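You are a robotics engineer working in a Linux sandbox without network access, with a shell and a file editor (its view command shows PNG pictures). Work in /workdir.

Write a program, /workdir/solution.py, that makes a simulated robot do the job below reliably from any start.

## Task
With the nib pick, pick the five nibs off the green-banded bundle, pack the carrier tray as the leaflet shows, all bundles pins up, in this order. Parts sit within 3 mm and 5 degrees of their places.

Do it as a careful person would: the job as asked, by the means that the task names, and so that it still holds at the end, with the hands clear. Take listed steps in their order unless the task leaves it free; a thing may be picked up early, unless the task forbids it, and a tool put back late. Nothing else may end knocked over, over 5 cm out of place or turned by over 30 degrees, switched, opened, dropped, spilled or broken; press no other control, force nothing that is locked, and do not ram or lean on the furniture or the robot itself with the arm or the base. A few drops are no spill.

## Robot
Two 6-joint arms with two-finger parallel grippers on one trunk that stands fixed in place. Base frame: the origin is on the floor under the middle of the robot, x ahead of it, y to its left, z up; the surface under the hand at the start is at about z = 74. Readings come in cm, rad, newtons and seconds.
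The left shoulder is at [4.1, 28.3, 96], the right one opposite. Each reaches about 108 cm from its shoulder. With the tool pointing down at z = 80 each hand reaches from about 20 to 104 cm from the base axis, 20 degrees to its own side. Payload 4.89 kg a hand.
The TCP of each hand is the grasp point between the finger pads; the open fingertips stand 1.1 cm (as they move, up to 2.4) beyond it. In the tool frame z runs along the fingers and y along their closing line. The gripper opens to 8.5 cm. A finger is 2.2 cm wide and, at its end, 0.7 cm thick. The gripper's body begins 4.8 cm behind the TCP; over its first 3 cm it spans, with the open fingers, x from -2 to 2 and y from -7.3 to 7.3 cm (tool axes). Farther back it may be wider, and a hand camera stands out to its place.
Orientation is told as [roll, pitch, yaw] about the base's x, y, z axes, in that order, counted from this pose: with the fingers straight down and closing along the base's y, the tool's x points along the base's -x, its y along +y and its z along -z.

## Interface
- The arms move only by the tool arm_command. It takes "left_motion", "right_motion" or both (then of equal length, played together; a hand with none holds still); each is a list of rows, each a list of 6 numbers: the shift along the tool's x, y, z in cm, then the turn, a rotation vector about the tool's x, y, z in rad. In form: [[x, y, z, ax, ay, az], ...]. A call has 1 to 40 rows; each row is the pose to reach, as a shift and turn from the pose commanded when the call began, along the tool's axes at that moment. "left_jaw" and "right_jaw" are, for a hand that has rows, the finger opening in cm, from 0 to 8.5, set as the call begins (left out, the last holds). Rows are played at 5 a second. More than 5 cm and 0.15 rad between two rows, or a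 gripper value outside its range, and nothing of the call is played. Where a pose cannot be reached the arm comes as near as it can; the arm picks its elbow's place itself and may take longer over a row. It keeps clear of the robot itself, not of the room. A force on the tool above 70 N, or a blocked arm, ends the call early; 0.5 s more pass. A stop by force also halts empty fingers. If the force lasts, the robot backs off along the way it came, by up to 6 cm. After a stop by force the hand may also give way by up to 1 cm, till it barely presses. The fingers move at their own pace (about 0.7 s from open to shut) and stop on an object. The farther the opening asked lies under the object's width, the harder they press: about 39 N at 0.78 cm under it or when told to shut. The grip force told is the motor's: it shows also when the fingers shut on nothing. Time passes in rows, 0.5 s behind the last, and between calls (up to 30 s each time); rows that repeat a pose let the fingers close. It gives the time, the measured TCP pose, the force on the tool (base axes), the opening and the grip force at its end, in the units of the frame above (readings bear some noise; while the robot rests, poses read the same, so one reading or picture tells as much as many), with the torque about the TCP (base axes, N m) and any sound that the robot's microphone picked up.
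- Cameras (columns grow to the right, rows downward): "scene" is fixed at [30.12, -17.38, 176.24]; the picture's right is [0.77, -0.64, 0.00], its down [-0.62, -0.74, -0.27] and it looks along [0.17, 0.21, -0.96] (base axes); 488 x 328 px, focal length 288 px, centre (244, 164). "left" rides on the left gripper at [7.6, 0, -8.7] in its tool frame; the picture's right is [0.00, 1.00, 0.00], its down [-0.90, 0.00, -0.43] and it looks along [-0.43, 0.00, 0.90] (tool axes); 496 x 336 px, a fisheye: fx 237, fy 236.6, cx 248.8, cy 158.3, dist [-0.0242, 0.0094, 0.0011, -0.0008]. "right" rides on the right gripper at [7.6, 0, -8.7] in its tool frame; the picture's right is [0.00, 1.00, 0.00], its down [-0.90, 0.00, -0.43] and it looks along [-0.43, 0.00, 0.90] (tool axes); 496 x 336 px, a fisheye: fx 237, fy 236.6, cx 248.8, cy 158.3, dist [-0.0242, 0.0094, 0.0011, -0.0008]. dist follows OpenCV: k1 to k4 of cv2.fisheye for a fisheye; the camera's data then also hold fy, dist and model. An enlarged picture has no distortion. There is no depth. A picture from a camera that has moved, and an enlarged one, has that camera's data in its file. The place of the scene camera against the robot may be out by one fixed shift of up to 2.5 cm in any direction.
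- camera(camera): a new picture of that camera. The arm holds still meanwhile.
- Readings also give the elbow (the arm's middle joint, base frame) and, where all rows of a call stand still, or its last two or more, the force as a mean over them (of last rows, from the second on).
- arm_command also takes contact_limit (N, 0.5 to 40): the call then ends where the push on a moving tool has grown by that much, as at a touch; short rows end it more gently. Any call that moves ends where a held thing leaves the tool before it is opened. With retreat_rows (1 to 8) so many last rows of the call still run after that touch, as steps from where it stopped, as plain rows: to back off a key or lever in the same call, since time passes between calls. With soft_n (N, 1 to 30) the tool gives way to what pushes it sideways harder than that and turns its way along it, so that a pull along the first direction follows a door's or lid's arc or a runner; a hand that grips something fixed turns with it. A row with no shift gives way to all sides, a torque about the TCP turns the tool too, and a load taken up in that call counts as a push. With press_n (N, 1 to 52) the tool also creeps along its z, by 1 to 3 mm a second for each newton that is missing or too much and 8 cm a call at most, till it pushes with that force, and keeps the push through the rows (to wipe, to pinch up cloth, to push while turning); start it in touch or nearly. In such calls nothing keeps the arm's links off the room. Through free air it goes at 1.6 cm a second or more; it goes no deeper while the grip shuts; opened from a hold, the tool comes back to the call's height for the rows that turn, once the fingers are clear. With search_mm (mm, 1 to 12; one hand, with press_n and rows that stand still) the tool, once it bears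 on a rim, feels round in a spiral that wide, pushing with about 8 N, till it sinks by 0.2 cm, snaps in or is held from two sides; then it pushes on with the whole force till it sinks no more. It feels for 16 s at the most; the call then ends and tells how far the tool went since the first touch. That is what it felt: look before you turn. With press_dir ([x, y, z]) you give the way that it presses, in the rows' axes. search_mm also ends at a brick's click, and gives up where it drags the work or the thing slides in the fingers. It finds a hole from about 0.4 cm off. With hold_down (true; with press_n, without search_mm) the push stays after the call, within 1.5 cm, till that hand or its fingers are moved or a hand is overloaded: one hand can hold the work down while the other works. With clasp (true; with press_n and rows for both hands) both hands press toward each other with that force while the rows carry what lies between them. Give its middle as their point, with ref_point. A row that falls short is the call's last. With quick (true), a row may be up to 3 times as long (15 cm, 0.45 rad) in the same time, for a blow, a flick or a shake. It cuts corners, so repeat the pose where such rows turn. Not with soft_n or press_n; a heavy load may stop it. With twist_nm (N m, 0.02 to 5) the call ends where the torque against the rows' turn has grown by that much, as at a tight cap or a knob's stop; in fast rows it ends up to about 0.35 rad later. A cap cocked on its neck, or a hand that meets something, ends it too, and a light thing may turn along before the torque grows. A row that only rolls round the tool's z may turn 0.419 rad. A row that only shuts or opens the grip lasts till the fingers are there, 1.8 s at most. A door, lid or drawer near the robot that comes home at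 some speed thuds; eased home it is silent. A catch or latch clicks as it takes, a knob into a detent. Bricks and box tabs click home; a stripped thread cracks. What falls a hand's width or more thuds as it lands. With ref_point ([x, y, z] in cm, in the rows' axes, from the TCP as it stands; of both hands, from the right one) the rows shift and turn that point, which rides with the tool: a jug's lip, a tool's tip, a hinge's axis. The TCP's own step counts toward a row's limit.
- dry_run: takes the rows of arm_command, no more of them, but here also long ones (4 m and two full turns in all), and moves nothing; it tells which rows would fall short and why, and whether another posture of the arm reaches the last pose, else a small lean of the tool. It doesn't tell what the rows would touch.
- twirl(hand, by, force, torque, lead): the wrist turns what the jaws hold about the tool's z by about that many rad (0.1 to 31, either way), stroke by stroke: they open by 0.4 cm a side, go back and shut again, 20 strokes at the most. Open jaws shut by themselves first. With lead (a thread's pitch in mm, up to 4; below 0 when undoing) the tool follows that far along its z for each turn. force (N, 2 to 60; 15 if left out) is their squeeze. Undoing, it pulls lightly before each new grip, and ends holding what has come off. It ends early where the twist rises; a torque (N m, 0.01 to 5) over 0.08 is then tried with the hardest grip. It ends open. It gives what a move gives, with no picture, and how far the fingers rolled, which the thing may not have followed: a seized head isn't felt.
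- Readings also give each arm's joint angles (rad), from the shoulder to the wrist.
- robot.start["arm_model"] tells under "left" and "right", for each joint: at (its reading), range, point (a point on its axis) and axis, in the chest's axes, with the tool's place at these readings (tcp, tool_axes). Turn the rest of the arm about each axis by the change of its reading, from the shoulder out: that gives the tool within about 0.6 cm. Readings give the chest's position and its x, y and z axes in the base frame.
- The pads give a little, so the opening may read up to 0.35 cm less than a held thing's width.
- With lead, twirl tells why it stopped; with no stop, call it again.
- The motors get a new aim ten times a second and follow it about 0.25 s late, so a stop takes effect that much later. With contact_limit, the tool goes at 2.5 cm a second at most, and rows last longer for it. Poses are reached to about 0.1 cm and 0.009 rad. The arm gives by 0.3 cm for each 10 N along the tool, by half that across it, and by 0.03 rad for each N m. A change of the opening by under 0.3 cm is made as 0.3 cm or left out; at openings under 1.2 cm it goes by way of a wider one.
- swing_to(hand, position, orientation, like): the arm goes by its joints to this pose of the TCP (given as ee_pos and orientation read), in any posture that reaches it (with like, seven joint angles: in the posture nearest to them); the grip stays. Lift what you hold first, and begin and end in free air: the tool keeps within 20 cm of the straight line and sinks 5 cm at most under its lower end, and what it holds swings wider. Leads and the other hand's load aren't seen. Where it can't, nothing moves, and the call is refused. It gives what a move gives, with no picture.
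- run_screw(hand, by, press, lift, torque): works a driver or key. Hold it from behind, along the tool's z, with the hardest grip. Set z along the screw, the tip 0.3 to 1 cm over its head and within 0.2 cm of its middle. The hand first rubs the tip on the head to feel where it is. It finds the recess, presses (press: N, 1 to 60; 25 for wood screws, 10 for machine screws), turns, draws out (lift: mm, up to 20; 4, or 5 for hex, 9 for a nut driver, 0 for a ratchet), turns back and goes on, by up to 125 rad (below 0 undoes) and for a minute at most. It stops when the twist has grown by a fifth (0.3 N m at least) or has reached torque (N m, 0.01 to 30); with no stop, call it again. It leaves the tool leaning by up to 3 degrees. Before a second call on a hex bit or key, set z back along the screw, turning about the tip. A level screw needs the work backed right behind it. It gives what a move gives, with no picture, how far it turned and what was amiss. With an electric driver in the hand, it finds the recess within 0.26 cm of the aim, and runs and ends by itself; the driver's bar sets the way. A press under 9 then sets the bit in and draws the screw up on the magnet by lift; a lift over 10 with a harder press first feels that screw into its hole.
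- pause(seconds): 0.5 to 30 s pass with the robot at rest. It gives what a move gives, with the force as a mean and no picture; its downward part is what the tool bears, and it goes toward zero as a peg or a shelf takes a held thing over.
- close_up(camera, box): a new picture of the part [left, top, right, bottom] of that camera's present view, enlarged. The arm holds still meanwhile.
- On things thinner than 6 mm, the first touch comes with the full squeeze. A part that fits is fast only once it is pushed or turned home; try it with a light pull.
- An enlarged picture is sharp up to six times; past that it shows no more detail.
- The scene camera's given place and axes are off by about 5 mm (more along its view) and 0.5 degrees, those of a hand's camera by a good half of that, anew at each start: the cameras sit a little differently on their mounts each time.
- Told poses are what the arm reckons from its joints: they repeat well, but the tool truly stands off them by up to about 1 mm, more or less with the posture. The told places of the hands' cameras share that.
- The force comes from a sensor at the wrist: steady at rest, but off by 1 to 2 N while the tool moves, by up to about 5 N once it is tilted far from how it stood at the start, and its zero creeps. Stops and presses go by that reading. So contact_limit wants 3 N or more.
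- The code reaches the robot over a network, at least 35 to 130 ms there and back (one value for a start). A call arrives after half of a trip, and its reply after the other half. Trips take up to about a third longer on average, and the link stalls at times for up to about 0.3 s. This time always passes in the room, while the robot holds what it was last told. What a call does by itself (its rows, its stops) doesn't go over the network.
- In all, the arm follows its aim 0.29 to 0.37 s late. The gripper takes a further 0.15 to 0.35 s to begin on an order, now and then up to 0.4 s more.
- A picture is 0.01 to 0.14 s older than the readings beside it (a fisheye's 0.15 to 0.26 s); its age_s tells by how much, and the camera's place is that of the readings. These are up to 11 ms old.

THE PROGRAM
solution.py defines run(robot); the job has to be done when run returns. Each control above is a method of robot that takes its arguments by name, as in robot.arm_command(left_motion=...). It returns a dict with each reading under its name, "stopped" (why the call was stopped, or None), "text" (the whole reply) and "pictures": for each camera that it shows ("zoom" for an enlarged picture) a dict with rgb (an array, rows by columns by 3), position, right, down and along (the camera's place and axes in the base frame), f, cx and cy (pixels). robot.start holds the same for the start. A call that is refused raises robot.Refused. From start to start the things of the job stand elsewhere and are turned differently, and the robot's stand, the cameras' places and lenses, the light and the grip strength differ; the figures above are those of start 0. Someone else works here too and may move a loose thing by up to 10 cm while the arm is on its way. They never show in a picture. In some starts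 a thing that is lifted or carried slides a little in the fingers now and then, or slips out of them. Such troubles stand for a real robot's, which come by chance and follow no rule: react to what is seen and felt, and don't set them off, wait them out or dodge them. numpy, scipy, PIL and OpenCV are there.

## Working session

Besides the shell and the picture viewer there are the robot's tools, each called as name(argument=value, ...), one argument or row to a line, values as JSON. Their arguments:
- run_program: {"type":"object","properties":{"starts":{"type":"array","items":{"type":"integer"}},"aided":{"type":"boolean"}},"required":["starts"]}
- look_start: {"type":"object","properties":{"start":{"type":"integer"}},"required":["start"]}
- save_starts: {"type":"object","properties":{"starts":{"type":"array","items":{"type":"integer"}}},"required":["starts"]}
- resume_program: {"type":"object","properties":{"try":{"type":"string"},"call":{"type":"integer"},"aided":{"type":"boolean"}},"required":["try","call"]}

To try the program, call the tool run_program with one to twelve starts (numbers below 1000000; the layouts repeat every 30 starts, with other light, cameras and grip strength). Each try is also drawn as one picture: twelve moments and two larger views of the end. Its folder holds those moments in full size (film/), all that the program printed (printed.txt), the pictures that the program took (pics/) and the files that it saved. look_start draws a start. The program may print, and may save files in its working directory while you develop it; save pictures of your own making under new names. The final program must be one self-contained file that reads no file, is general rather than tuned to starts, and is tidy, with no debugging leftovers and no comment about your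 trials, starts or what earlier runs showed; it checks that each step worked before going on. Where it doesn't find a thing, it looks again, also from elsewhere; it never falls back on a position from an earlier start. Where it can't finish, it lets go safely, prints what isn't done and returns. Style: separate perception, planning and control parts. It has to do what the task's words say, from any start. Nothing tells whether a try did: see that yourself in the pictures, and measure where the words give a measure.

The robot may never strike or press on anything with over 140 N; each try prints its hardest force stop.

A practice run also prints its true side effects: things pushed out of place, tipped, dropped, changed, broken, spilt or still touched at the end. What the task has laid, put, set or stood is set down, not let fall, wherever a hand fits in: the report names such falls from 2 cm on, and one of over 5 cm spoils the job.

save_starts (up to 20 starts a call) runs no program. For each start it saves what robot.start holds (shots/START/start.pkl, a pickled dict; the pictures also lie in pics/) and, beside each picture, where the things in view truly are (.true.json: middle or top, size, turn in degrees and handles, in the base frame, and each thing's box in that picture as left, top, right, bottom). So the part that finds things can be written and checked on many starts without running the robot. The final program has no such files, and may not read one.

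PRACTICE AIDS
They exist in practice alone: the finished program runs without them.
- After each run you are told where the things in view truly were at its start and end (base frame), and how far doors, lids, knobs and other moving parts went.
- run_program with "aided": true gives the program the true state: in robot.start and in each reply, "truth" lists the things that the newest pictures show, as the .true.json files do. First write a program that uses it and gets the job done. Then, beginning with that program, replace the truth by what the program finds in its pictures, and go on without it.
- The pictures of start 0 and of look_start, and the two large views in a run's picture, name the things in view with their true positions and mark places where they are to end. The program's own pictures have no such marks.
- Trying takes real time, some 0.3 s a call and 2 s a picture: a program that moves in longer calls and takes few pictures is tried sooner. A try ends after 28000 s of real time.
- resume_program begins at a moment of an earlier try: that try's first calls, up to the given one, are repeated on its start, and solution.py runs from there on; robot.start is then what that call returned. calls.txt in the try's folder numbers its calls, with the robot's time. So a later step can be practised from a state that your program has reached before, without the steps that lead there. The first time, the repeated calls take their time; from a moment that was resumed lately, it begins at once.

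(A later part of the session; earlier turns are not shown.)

```bash
cd /workdir && wc -l src/*.py && cat build.sh && cat tmp/drop.py
```

```text
   127 src/a_geom.py
    85 src/b_kin.py
    61 src/b_parts.py
   104 src/c_view.py
   111 src/d_fit.py
   166 src/e_blue.py
   214 src/f_bundle.py
   138 src/g_divider.py
   102 src/h_pick.py
   172 src/i_fallen.py
    83 src/i_refit.py
   206 src/j_room.py
   370 src/k_plan.py
   177 src/m_ctl.py
   173 src/n_scout.py
   485 src/p_job.py
  2774 total
#!/bin/sh
# build.sh debug [extra.py] | final
cd /workdir
if [ "$1" = final ]; then cat src/[a-y]_*.py | grep -vE '^\s*log(_[a-z]+)?\(' > solution.py
else cat src/[a-y]_*.py tmp/debug_head.py $2 > solution.py; fi
python3 -c "import ast;ast.parse(open('solution.py').read())" && wc -l solution.py

import random
DROP = dict(rng=None, count={}, p={'bundle': 0.25, 'green bundle': 0.3, 'hood': 0.8, 'divider': 0.3}, nibs=False)
_fly = Hand.fly
def dropping_fly(self, goal, jaw=None):
    if DROP['rng'] is None: DROP['rng'] = random.Random(int(abs(self.robot.start['left_ee_pos'][0] * 1000 + self.robot.start['right_ee_pos'][1] * 77777)))
    rng, thing = DROP['rng'], self.load
    fresh = thing and self.aim.p[2] < 88 and self.held is not DROP.get('held')
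    if fresh: DROP['held'] = self.held
    if not fresh or DROP['count'].get(id(thing), 0) >= 1 or rng.random() > DROP['p'].get(thing.kind, 0):
        return _fly(self, goal, jaw)
    DROP['count'][id(thing)] = DROP['count'].get(id(thing), 0) + 1
    poses = [self.aim]
    for g in way_over(self.arm, self.bench, self.aim, self.joints, goal, self.cloud()) + [goal]:
        if np.abs(poses[-1].twist_to(g)).max() > 1e-6: poses += self.line(g, 3.0, poses[-1])
    poses = poses[1:] + poses[-1:] * 4
    k = rng.randint(1, min(12, len(poses) - 4))
    self.play(poses[:k], touching=True)
    self.load = None
    self.play(poses[k:k + 4], jaw=self.width + 0.7, touching=True)
    self.set_jaw(0.0)
    thing.pose = self.pose @ self.held
    raise thing.missing(f"the {thing.kind} slipped out of the {self.name} hand")
Hand.fly = dropping_fly
if not DROP['nibs']: Job.pick_nibs = lambda self: None
```

```bash
cd /workdir && cat src/k_plan.py
```

```text
# ---------------------------------------------------------- planning: grasps
# A grasp generator gives (cost, tool pose) for a thing's pose.

WIDTH = {"bundle": 4.03, "green bundle": 4.03, "divider": 0.3, "pick": 1.04, "hood": 2.5, "tray": 1.04}
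WIDE, NARROW = 1.55, 0.78  # by how much the fingers open beyond a thing's width
TOP_GRIP = 6.53
STAND_OFF = 6.0


def is_flat(thing):
    return thing.kind == "divider" and lying(thing.pose) and not thing.askew


def grip_width(thing, tool):
    """How wide a thing is between the fingers."""
    if abs(tool.R[:, 1] @ thing.pose.R[:, 2]) > 0.7:
        return DIVIDER_HEIGHT if thing.kind == "divider" else PINS
    return WIDTH[thing.kind]


def span(thing, tool):
    """How far the fingers must be apart to pass over a thing that may stand askew between them."""
    if thing.kind == "divider" and not lying(thing.pose) and not thing.askew:
        return DIVIDER_THICK + 2 * abs(tool.local(crest_of(thing.pose).p)[1])
    return grip_width(thing, tool)


def top_grasps(tray, pose):
    """Straight down on a standing bundle; the tray's diagonals are among the directions."""
    for yaw in wrap(tray.pose.yaw + np.radians(np.arange(0, 180, 15)), np.pi):
        yield abs(yaw) / 3, Pose(pose.p + UP * TOP_GRIP, tool_axes(yaw))


def leaning_grasps(pose):
    """On a bundle's pin half, leaning toward the pins, so that it can be stood up or laid down."""
    axis = pose.R[:, 2]
    backs = [heading(a) for a in np.radians(np.arange(0, 360, 30))] if upright(pose) else [UP]
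    spots = ((4.3, 0.8), (3.6, 0.8), (4.3, 1.35))
    for back, lean, (along, out), camera in itertools.product(backs, np.radians([45, 37, 53, 29]), spots, (-1, 1)):
        axes = axes_along(-(axis * np.sin(lean) + back * np.cos(lean)), camera * np.cross(axis, back))
        yield abs(lean - np.pi / 4) * 2 - along / 2 + out - axes[2, 0] / 4, Pose(pose.p + axis * along + back * out, axes)


def shifting_grasps(pose):
    """Straight down on a lying bundle that is hemmed in: across it anywhere along its length, or end to end."""
    ways = [(along, 0.0, WIDTH["bundle"]) for along in (3.0, 1.8, 4.2, 0.8, 5.2, 0.0)] + [(PINS / 2, np.pi / 2, PINS)]
    for (along, swing, width), depth, flip in itertools.product(ways, (1.0, 0.5), (0, np.pi)):
        tips = Pose(pose(UP * along) - UP * depth, tool_axes(bearing(pose.R[:, 2]) + swing + flip))
        yield abs(along - 3) / 3 + swing / 3 - depth, tips @ Pose(-UP * fingertip(width))


def askew_bundle_grasps(pose):
    """From any side that is open above; along the axis only where nothing else serves and the pins are up."""
    axis = pose.R[:, 2] * np.sign(pose.R[2, 2])
    leans = np.radians([0, 20, 45] + [70, 90] * bool(upright(pose)))
    for lean, angle, along, depth in itertools.product(leans, np.radians(np.arange(0, 360, 22.5)), (0, 1.1, 2.0), (1.0, 0.5)):
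        back = pose.R @ heading(angle)
        way_in = -(axis * np.sin(lean) + back * np.cos(lean))
        for camera in (-1, 1) if way_in[2] < -0.55 else ():
            tips = Pose(pose(UP * RIM / 2) + axis * along - back * depth * np.cos(lean), axes_along(way_in, camera * np.cross(axis, back)))
            yield 2 * way_in[2] + along / 2 - depth + 2 * (lean > 1), backed(tips, fingertip(WIDTH["bundle"]))


def working_grasp(pose):
    """Leaning back from the pick's needle, so that the hand's camera looks along it."""
    yield 0.0, Pose(pose.p - pose.R[:, 0] + UP * 1.3, tool_axes(pose.yaw + np.pi, -np.pi / 4))


def stowing_grasps(pose):
    """Square on the pick, where the fingers will pass the posts of its rest."""
    for along, depth, roll, yaw in itertools.product((-0.55, 0.3, -1.4, 3.9, -5.1), (0.4, 0.25, 0.1), (0, 0.3, -0.3), (0, np.pi)):
        tips = pose @ Pose([along, 0, 0], turn([roll, 0, 0])) @ Pose(-UP * depth, tool_axes(yaw))
        yield abs(along + 0.55) / 5 - 2 * depth + abs(roll) + yaw / 10, backed(tips, fingertip(WIDTH["pick"]))


def divider_grasps(bench, pose):
    """On the faces of a standing divider; a far one is leant toward the robot or taken off its middle."""
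    crest, racked = crest_of(pose), bench.floor(pose.p) > TABLE
    tilts = (0, 0.04, -0.04, 0.08, -0.08) if racked else (0, 0.08, -0.08, 0.16, -0.16, 0.25, -0.25, 0.35, -0.35)
    for yaw, tilt, pitch in itertools.product((0, np.pi), tilts, (0, 0.2, -0.2)):
        pivot, depth = (DIVIDER_HEIGHT, 1.8) if racked else (0.75, 1.5)
        tips = crest @ Pose(-UP * pivot, turn([tilt, 0, 0])) @ Pose(UP * (pivot - depth), tool_axes(yaw, pitch))
        yield 6 * abs(tilt) + 3 * abs(pitch), tips @ Pose(-UP * fingertip(0.3))


def edge_grasps(pose):
    """Across a flat divider, near an end, so that the other hand can take its middle."""
    for along, end, yaw in itertools.product((6.3, 5.5, 7.0, 7.4, 7.7, 7.9, 4.0, 0.0), (-1, 1), (0, np.pi)):
        tips = Pose(pose.p - UP * 0.02, about_z(pose.yaw)) @ Pose([end * along, 0, 0], tool_axes(yaw))
        yield abs(along - 6.3), tips @ Pose(-UP * fingertip(DIVIDER_HEIGHT))


def askew_divider_grasps(pose):
    """Across its edges from the upper face, or on its faces from the upper edge."""
    face, edge = (pose.R[:, axis] * np.sign(pose.R[2, axis]) for axis in (1, 2))
    ways = [(face, edge, -depth, DIVIDER_HEIGHT) for depth in (0.5, 0.25, 0.05)]
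    ways += [(edge, face, DIVIDER_HEIGHT / 2 - depth, DIVIDER_THICK) for depth in (1.6, 1.1, 0.7)]
    for (out, across, height, width), along, pitch, camera in itertools.product(ways, np.linspace(-7, 7, 11), (0, 0.35, -0.35), (-1, 1)):
        way_in = -turn(across * pitch) @ out
        if way_in[2] < -0.6:
            tips = Pose(pose([along, 0, 0]) + out * height, axes_along(way_in, camera * across))
            yield 2 * way_in[2] + abs(along) / 10 + height + 2 * abs(pitch), backed(tips, fingertip(width))


def knob_grasps(pose):
    """On the hood's knob, square to its sides; pitched where that helps to reach it."""
    for quarter, pitch in itertools.product(range(4), (0, 0.2, 0.35, 0.5, 0.65)):
        tips = pose @ Pose(UP * (HOOD_ROOF + 0.2 + 1.1 * np.sin(pitch)), tool_axes(quarter * np.pi / 2, pitch))
        yield 2 * pitch + abs(wrap(pose.yaw + quarter * np.pi / 2)) / 5, tips @ Pose(-UP * fingertip(2.5))


def wall_grasps(pose):
    """On a wall of the tray, over its flange."""
    for quarter, along, yaw, pitch in itertools.product(range(4), (0, -5, 5), (0, np.pi), (0, 0.25, 0.5)):
        tips = pose @ Pose(R=about_z(quarter * np.pi / 2)) @ Pose([along, 7.87, 2.2], tool_axes(yaw, pitch))
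        yield pitch + abs(along) / 15, tips @ Pose(-UP * fingertip(1.0))


def backed(tool, distance):
    """The tool drawn back along its fingers."""
    return tool @ Pose(-UP * distance)


def workable_grasps(arm, bench, thing, grasps):
    """Some grasps that an arm can reach and that leave room for the fingers, each with its opening, the best first."""
    rated = []
    for cost, tool in sorted(grasps(thing.pose), key=lambda grasp: grasp[0]):
        if rated and cost > min(grasp[0] for grasp in rated):
            break
        if thing.askew and bench.clearance(tool, grip_width(thing, tool), [thing]) < 0:
            continue
        ease = min(arm.ease(tool), arm.ease(backed(tool, 2.5)))
        if ease < 0.02 or arm.ease(arm.within(backed(tool, STAND_OFF))) < 0:
            continue
        for narrower, opening in enumerate(span(thing, tool) + np.array([WIDE, NARROW])):
            room = min(bench.clearance(backed(tool, d), opening, [thing]) + d / 5 for d in (0, 1, 2.5, STAND_OFF))
            if room > thing.margin:
                rated.append((cost + 0.1 / (room + 0.05) + 0.05 / ease + 0.2 * narrower, tool, opening))
    return [grasp[1:] for grasp in sorted(rated, key=lambda grasp: grasp[0])]


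def centred(kind, held):
    """A thing's pose in the tool frame once the closing fingers have lined it up."""
    if kind == "tray" or kind in BUNDLES and abs(held.R[1, 2]) > 0.7:
        return held
    for axis in {"divider": np.argsort(np.abs(held.R[1]))[:2], "pick": (0,)}.get(kind, (2,)):
        line = held.R[:, axis]
        held = Pose(held.p, turn(np.cross(line, unit(line * [1, 0, 1]))) @ held.R)
    return Pose(held.p * [1, 0, 1], held.R)


def way_out(bench, thing):
    """A small sideways shift that lets a flat divider rise past what overhangs it."""
    points = thing.pose(thing.cloud()) + np.outer(np.arange(0.1, 2.6, 0.4), UP)[:, None]
    room = lambda shift: min(bench.distances(points + shift, [thing]).min(), 0.3) - np.linalg.norm(shift) / 10
    return max((thing.pose.R[:, 2] * [1, 1, 0] * aside for aside in np.arange(-0.6, 0.61, 0.1)), key=room)


def raking_stroke(arm, bench, thing):
    """A tool pose with shut fingertips on top of a divider, and the level shift that draws it flat onto free table; or None."""
    flat = Pose([*thing.pose.p[:2], TABLE + 0.5], about_z(thing.pose.yaw) @ turn([np.pi / 2, 0, 0]))(thing.cloud())
    room = lambda shift: min(bench.distances(flat + shift, [thing]).min(), (flat + shift)[:, 0].min() - bench.front, 2.5)
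    shifts = [heading(thing.pose.yaw + angle) * far for angle in np.radians(np.arange(0, 360, 30)) for far in (4, 6, 8)]
    edge = thing.pose.R[:, 2] * np.sign(thing.pose.R[2, 2])
    spot = thing.pose.p + edge * DIVIDER_HEIGHT / 2 * (edge[2] > 0.85)
    for shift, yaw in itertools.product(sorted(shifts, key=lambda shift: np.linalg.norm(shift) / 10 - room(shift)), (0, np.pi)):
        tool = backed(Pose(spot, tool_axes(thing.pose.yaw + yaw)), fingertip(0.0))
        way = [tool.shifted(shift * share) for share in (0, 0.25, 0.5, 0.75, 1)]
        if all(arm.ease(pose) > 0.05 and bench.clearance(pose.shifted(UP * 0.2), 0.0, [thing]) > 0.1 for pose in way):
            return tool, shift
    return None


def nearest_grasp(grasps, former):
    return min((tool for _, tool in grasps), key=lambda tool: pose_distance(tool, former), default=None)


# ---------------------------------------------------------- planning: places

CELLS = [np.array([i, j, 0.0]) * CELL + UP * TRAY_FLOOR for i in (-1, 0, 1) for j in (-1, 0, 1) if i or j]
MIDDLE_CELL = UP * TRAY_FLOOR
HOOD_SEAT = Pose(UP * TRAY_LEDGE)

# Two dividers with the slots up, then two across them with the slots down.
DIVIDER_SEATS = [Pose(R=about_z(layer * np.pi / 2)) @ Pose([0, side * SLOT, TRAY_FLOOR + DIVIDER_HEIGHT / 2], way_up)
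                 for layer, way_up in enumerate((np.eye(3), HALF_TURN)) for side in (-1, 1)]

# Heights over the seat: to hover at, of its mouth, and under which a thing is in; then the step
# of a sideways search for the mouth, and the push in N that tells of a stop.
Fit = collections.namedtuple("Fit", "hover mouth sunk play push")
FITS = {"bundle": Fit(8.2, 3.8, 1.5, 0.25, 4), "divider": Fit(5.6, 3.95, 1.2, 0.13, 6), "hood": Fit(5.4, 1.12, 0.85, 0.2, 5)}
FITS["green bundle"] = FITS["bundle"]


def seat_under(tray, thing):
    """The seat that a thing is seen to be in, or None."""
    seats = {"bundle": map(Pose, CELLS), "green bundle": [Pose(MIDDLE_CELL)], "divider": DIVIDER_SEATS, "hood": [HOOD_SEAT]}
    pose = tray.inverse() @ thing.pose
    return next((seat for seat in seats.get(thing.kind, []) if np.linalg.norm(pose.p - seat.p) < 0.8 and pose.R[:, 2] @ seat.R[:, 2] > 0.9), None)


def equivalent_seats(kind, seat, held):
    """The poses in the tray that are as good as `seat`, for a thing held at `held` in the tool frame."""
    if kind in BUNDLES:
        facing = bearing(held.R.T @ [-1.0, 0, 0])
        return [Pose(seat.p, about_z(np.pi / 4 + k * np.pi / 2 - facing)) for k in range(4)]
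    count = 4 if kind == "hood" else 2
    return [seat @ Pose(R=about_z(k * 2 * np.pi / count)) for k in range(count)]


def easiest_seat(arm, bench, kind, seat, held):
    """The equivalent seat that the arm serves best, or None."""
    tray, rated = bench.one("tray").pose, []
    for option in equivalent_seats(kind, seat, held):
        tool = tray @ option @ held.inverse()
        ease = min(arm.ease(tool), arm.ease(tool.shifted(UP * 7)))
        if ease > 0.02 and bench.before_backdrop(tool(gripper_cloud(4.0))).min() > 0.5:
            rated.append((abs(wrap(bearing(-tool.R[:, 0]) - bearing(tool.p - arm.points[0]))) + 0.1 / ease, option))
    return min(rated, key=lambda pair: pair[0])[1] if rated else None


def tray_slack(arms, bench, tray):
    """By how much the places in a tray lie within reach and before the backdrop."""
    cells = tray(CELLS)
    left, right = (arms[name].slack(cells) for name in HANDS)
    order = np.argsort(right - left)
    dividers = arms["left"].slack(tray([seat.p for seat in DIVIDER_SEATS]))
    return min(left[order[:4]].min(), right[order[4:]].min(), dividers.min(), bench.before_backdrop(cells).min() - 2.5)


def tray_moves(arms, bench, without):
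    """Poses with everything in reach that the tray can be slid to, the nearest first."""
    tray = bench.one("tray")
    rim = np.vstack([filled(box(8.4, 0, z, z, y=8.4), 1.0) @ about_z(k * np.pi / 2).T for k in range(4) for z in (0.2, 2.0, 3.2)])
    room = lambda pose: bench.distances(pose(rim), [tray] + bench.packed() + without).min()
    steps = itertools.product(np.arange(-30, 9, 1.0), np.arange(-18, 18.1, 1.5), np.radians([0, -15, 15, -28, 28]))
    steps = sorted(steps, key=lambda step: np.hypot(*step[:2]) + 12 * abs(step[2]))
    least = min(room(tray.pose) - 0.1, 0.5)
    for margin, (dx, dy, dyaw) in itertools.product((0.8, 0.1), steps):
        goal = Pose(tray.pose.p + [dx, dy, 0], about_z(dyaw) @ tray.pose.R)
        if tray_slack(arms, bench, goal) > margin and goal(rim)[:, 0].min() > bench.front and room(goal) > margin + 0.4:
            if all(room(tray.pose.blend(goal, share)) > least for share in np.arange(0.1, 1, 0.1)):
                yield goal


def sliding_grasps(arm, bench, goal, pose):
    """The grasps on the tray's wall that also serve where it is slid to."""
    for (cost, tool), (_, there) in zip(wall_grasps(pose), wall_grasps(goal)):
        if arm.ease(there) > 0.1 and bench.clearance(there, WIDTH["tray"] + WIDE, bench.all("tray") + bench.packed()) > 0.3:
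            yield cost, tool


def free_spots(arm, bench, near, without, radius):
    """Places in a bin or on the table with `radius` cm of room round them, the nearest first."""
    grid = np.moveaxis(np.mgrid[-24:24.1:1.5, -30:30.1:1.5], 0, -1).reshape(-1, 2)
    spots = np.column_stack([near[:2] + grid, np.full(len(grid), TABLE)])
    spots = spots[(spots[:, 0] > bench.front + radius + 1) & (arm.slack(spots) > 3)]
    ys = [thing.pose.p[1] for thing in bench.all("bin")]
    spots = spots[(spots[:, 1] > min(ys) - 10) & (spots[:, 1] < max(ys) + 10)]
    spots[:, 2] = [bench.floor(spot) for spot in spots]
    blocks = [block for thing in bench.things if thing not in without for block in thing.blocks()]
    room = np.min([block.distances(spots + UP * z) for block in blocks for z in (0.3, 2.0)] + [bench.before_backdrop(spots) - 4], axis=0)
    cost = np.linalg.norm((spots - near)[:, :2], axis=1) / 6 - np.minimum(room, radius + 2)
    return [spots[i] for i in np.argsort(cost) if room[i] > radius]


def resting_pose(thing, held):
    """How a held thing can rest on a level floor at the origin, turned so that the side to take it from looks along x."""
    base = Pose()
    if thing.kind in BUNDLES and held.R[2, 2] > (-0.8 if thing.askew else -0.3):
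        axes = levelling(TOOL_DOWN @ held.R[:, 2]) @ TOOL_DOWN @ held.R
        return Pose([-BAND, 0, 2.0], about_z(-bearing(axes[:, 2])) @ axes)
    if thing.kind == "divider":
        upward = 1 + int(np.abs(held.R[2, 1:]).argmax())
        side = -np.sign(held.R[2, upward])
        base = Pose(UP * thing.shape[0].half[upward], turn([side * np.pi / 2 if upward == 1 else (side < 0) * np.pi, 0, 0]))
    return Pose(R=about_z(-bearing(base.R @ held.R.T @ [-0.3, 0, -1]))) @ base


def free_place(arm, bench, thing, held, near, keep_off):
    """A pose in which a held thing can be put down with room to take it again, or None."""
    base, width = resting_pose(thing, held), grip_width(thing, thing.pose @ held.inverse())
    body, room = base(thing.cloud()), 2.2 if lying(base) else 0.7
    for spot in free_spots(arm, bench, near, [thing], 9.0 if thing.kind == "hood" else 3.0)[:150]:
        if any(apart(spot, point) < 15.5 for point in keep_off) or (spot[2] > TABLE and thing.kind not in BUNDLES):
            continue
        for yaw in np.radians(sorted(range(0, 360, 30), key=lambda degrees: abs(degrees - 180))):
            place = Pose(spot, about_z(yaw))
            tool = place @ base @ held.inverse()
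            if (bench.distances(place(body), [thing]).min() > room and place(body)[:, 0].min() > bench.front
                    and min(arm.ease(tool), arm.ease(tool.shifted(UP * 9))) > 0.2
                    and bench.clearance(tool.shifted(UP * 0.6 * (width == DIVIDER_HEIGHT)), width + WIDE, [thing]) > 0.55):
                return place @ base
    return None


def hand_over(arms, bench, giver, held, slots_up):
    """Tool poses for the hand that holds a divider by its edges, and for the other, which takes it by its faces."""
    slant = np.array([0, SIDE[giver], 1]) / np.sqrt(2)
    face, slots = slant * -np.sign(held.R[2, 1]), slant * [1, -1, 1] * (1 if slots_up else -1)
    options = []
    for swing, yaw in itertools.product((0, 0.3, -0.3), (0, np.pi)):
        divider = Pose([bench.front + 14, bench.middle_line(), bench.top() + 5],
                       about_z(swing) @ np.column_stack([np.cross(face, slots), face, slots]))
        giving, crest = divider @ held.inverse(), divider @ Pose(R=np.eye(3) if slots_up else HALF_TURN)
        taking = crest @ Pose([-0.8 * np.sign(crest.local(giving.p)[0]), 0, 0.1 + fingertip(0.3)], tool_axes(yaw))
        options.append((min(arms[giver].ease(giving), arms[OTHER[giver]].ease(taking), 0.5) - abs(swing) / 10, giving, taking))
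    return max(options, key=lambda option: option[0])[1:]


# The green bundle is held with its cap toward the right hand, whose needle comes up at it from the side.

CAP_NORMAL = np.array([0.0, -0.966, 0.259])
PICKING_AXES = tool_axes(-np.pi / 2, -np.pi / 3)


def showing_pose(bench, held):
    """The pose in which the held green bundle shows its cap, over the free strip between the bins."""
    back = np.cross(CAP_NORMAL, [1.0, 0, 0])
    frame = Pose([bench.front + 11, bench.middle_line() + 3, bench.top() + 6.5],
                 np.column_stack([back, np.cross(back, CAP_NORMAL), -CAP_NORMAL]))
    return frame @ Pose(R=about_z(-bearing(held.R.T @ -UP)))


def needle_at(point, held):
    """The tool pose that puts the held pick's needle at a point."""
    return Pose(point - PICKING_AXES @ held([NEEDLE, 0, 0]), PICKING_AXES)


def vantage(arm, bench, target, distance, yaw=0.0, pitch=-0.15, lean=0.0, roll=0.0):
    """A tool pose from which the hand's camera sees a point from about that distance, or None."""
    outward = bearing(np.asarray(target) - arm.points[0])
    for extra in np.arange(0, 0.9, 0.1):
        axes = turn(heading(outward + np.pi / 2) * -extra) @ turn(heading(yaw) * lean) @ tool_axes(yaw, pitch) @ about_z(roll)
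        for reach in np.arange(distance, distance + 16, 2.0):
            tool = Pose(np.asarray(target) - axes @ (CAMERA_AT + reach * (CAMERA_AXIS + [0.11, 0, 0.05])), axes)
            points = tool(gripper_cloud(8.5))
            if points[:, 2].min() > bench.top() + 5 and bench.before_backdrop(points).min() > 2:
                break
        if arm.ease(tool) > 0.1 and bench.before_backdrop(points).min() > 2:
            return tool
    return None


def sweep(arm, start, joints, goal, spacing):
    """Poses along a straight way to `goal`, turning the way that the joints allow."""
    there = arm.posture(goal)
    if there is None:
        raise Trouble(f"a hand cannot reach {goal.p.round()}")
    first, last = (turn_vector(pose.R @ arm.chain(q)[0].R.T) for pose, q in ((start, joints), (goal, there)))
    count = 1 + int(max(np.linalg.norm(goal.p - start.p) / spacing, np.abs(there - joints).max() / 0.11))
    return [Pose(start.p + (goal.p - start.p) * share,
                 turn(first * (1 - share) + last * share) @ arm.chain(joints + (there - joints) * share)[0].R)
            for share in np.linspace(0, 1, count + 1)]


def way_over(arm, bench, start, joints, goal, cloud):
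    """Poses that lead to `goal`, or to over it, with gripper and load (`cloud`) above everything and before the backdrop."""
    poses = sweep(arm, start, joints, goal, 4.0)
    lifts = np.array([max(0.0, bench.top() + 1.2 - pose(cloud)[:, 2].min()) for pose in poses])
    lifts[1:-1] = ndimage.maximum_filter1d(lifts, 3)[1:-1]
    way = []
    for index, (pose, lift) in enumerate(zip(poses, lifts)):
        pose = pose.shifted(UP * lift)
        if 0 < index < len(poses) - 1:
            pose = pose.shifted([np.clip(bench.before_backdrop(pose(cloud)).min() - 1.5, -10, 0), 0, 0])
        way.append(arm.within(pose) if lift or 0 < index < len(poses) - 1 else pose)
    return way
```

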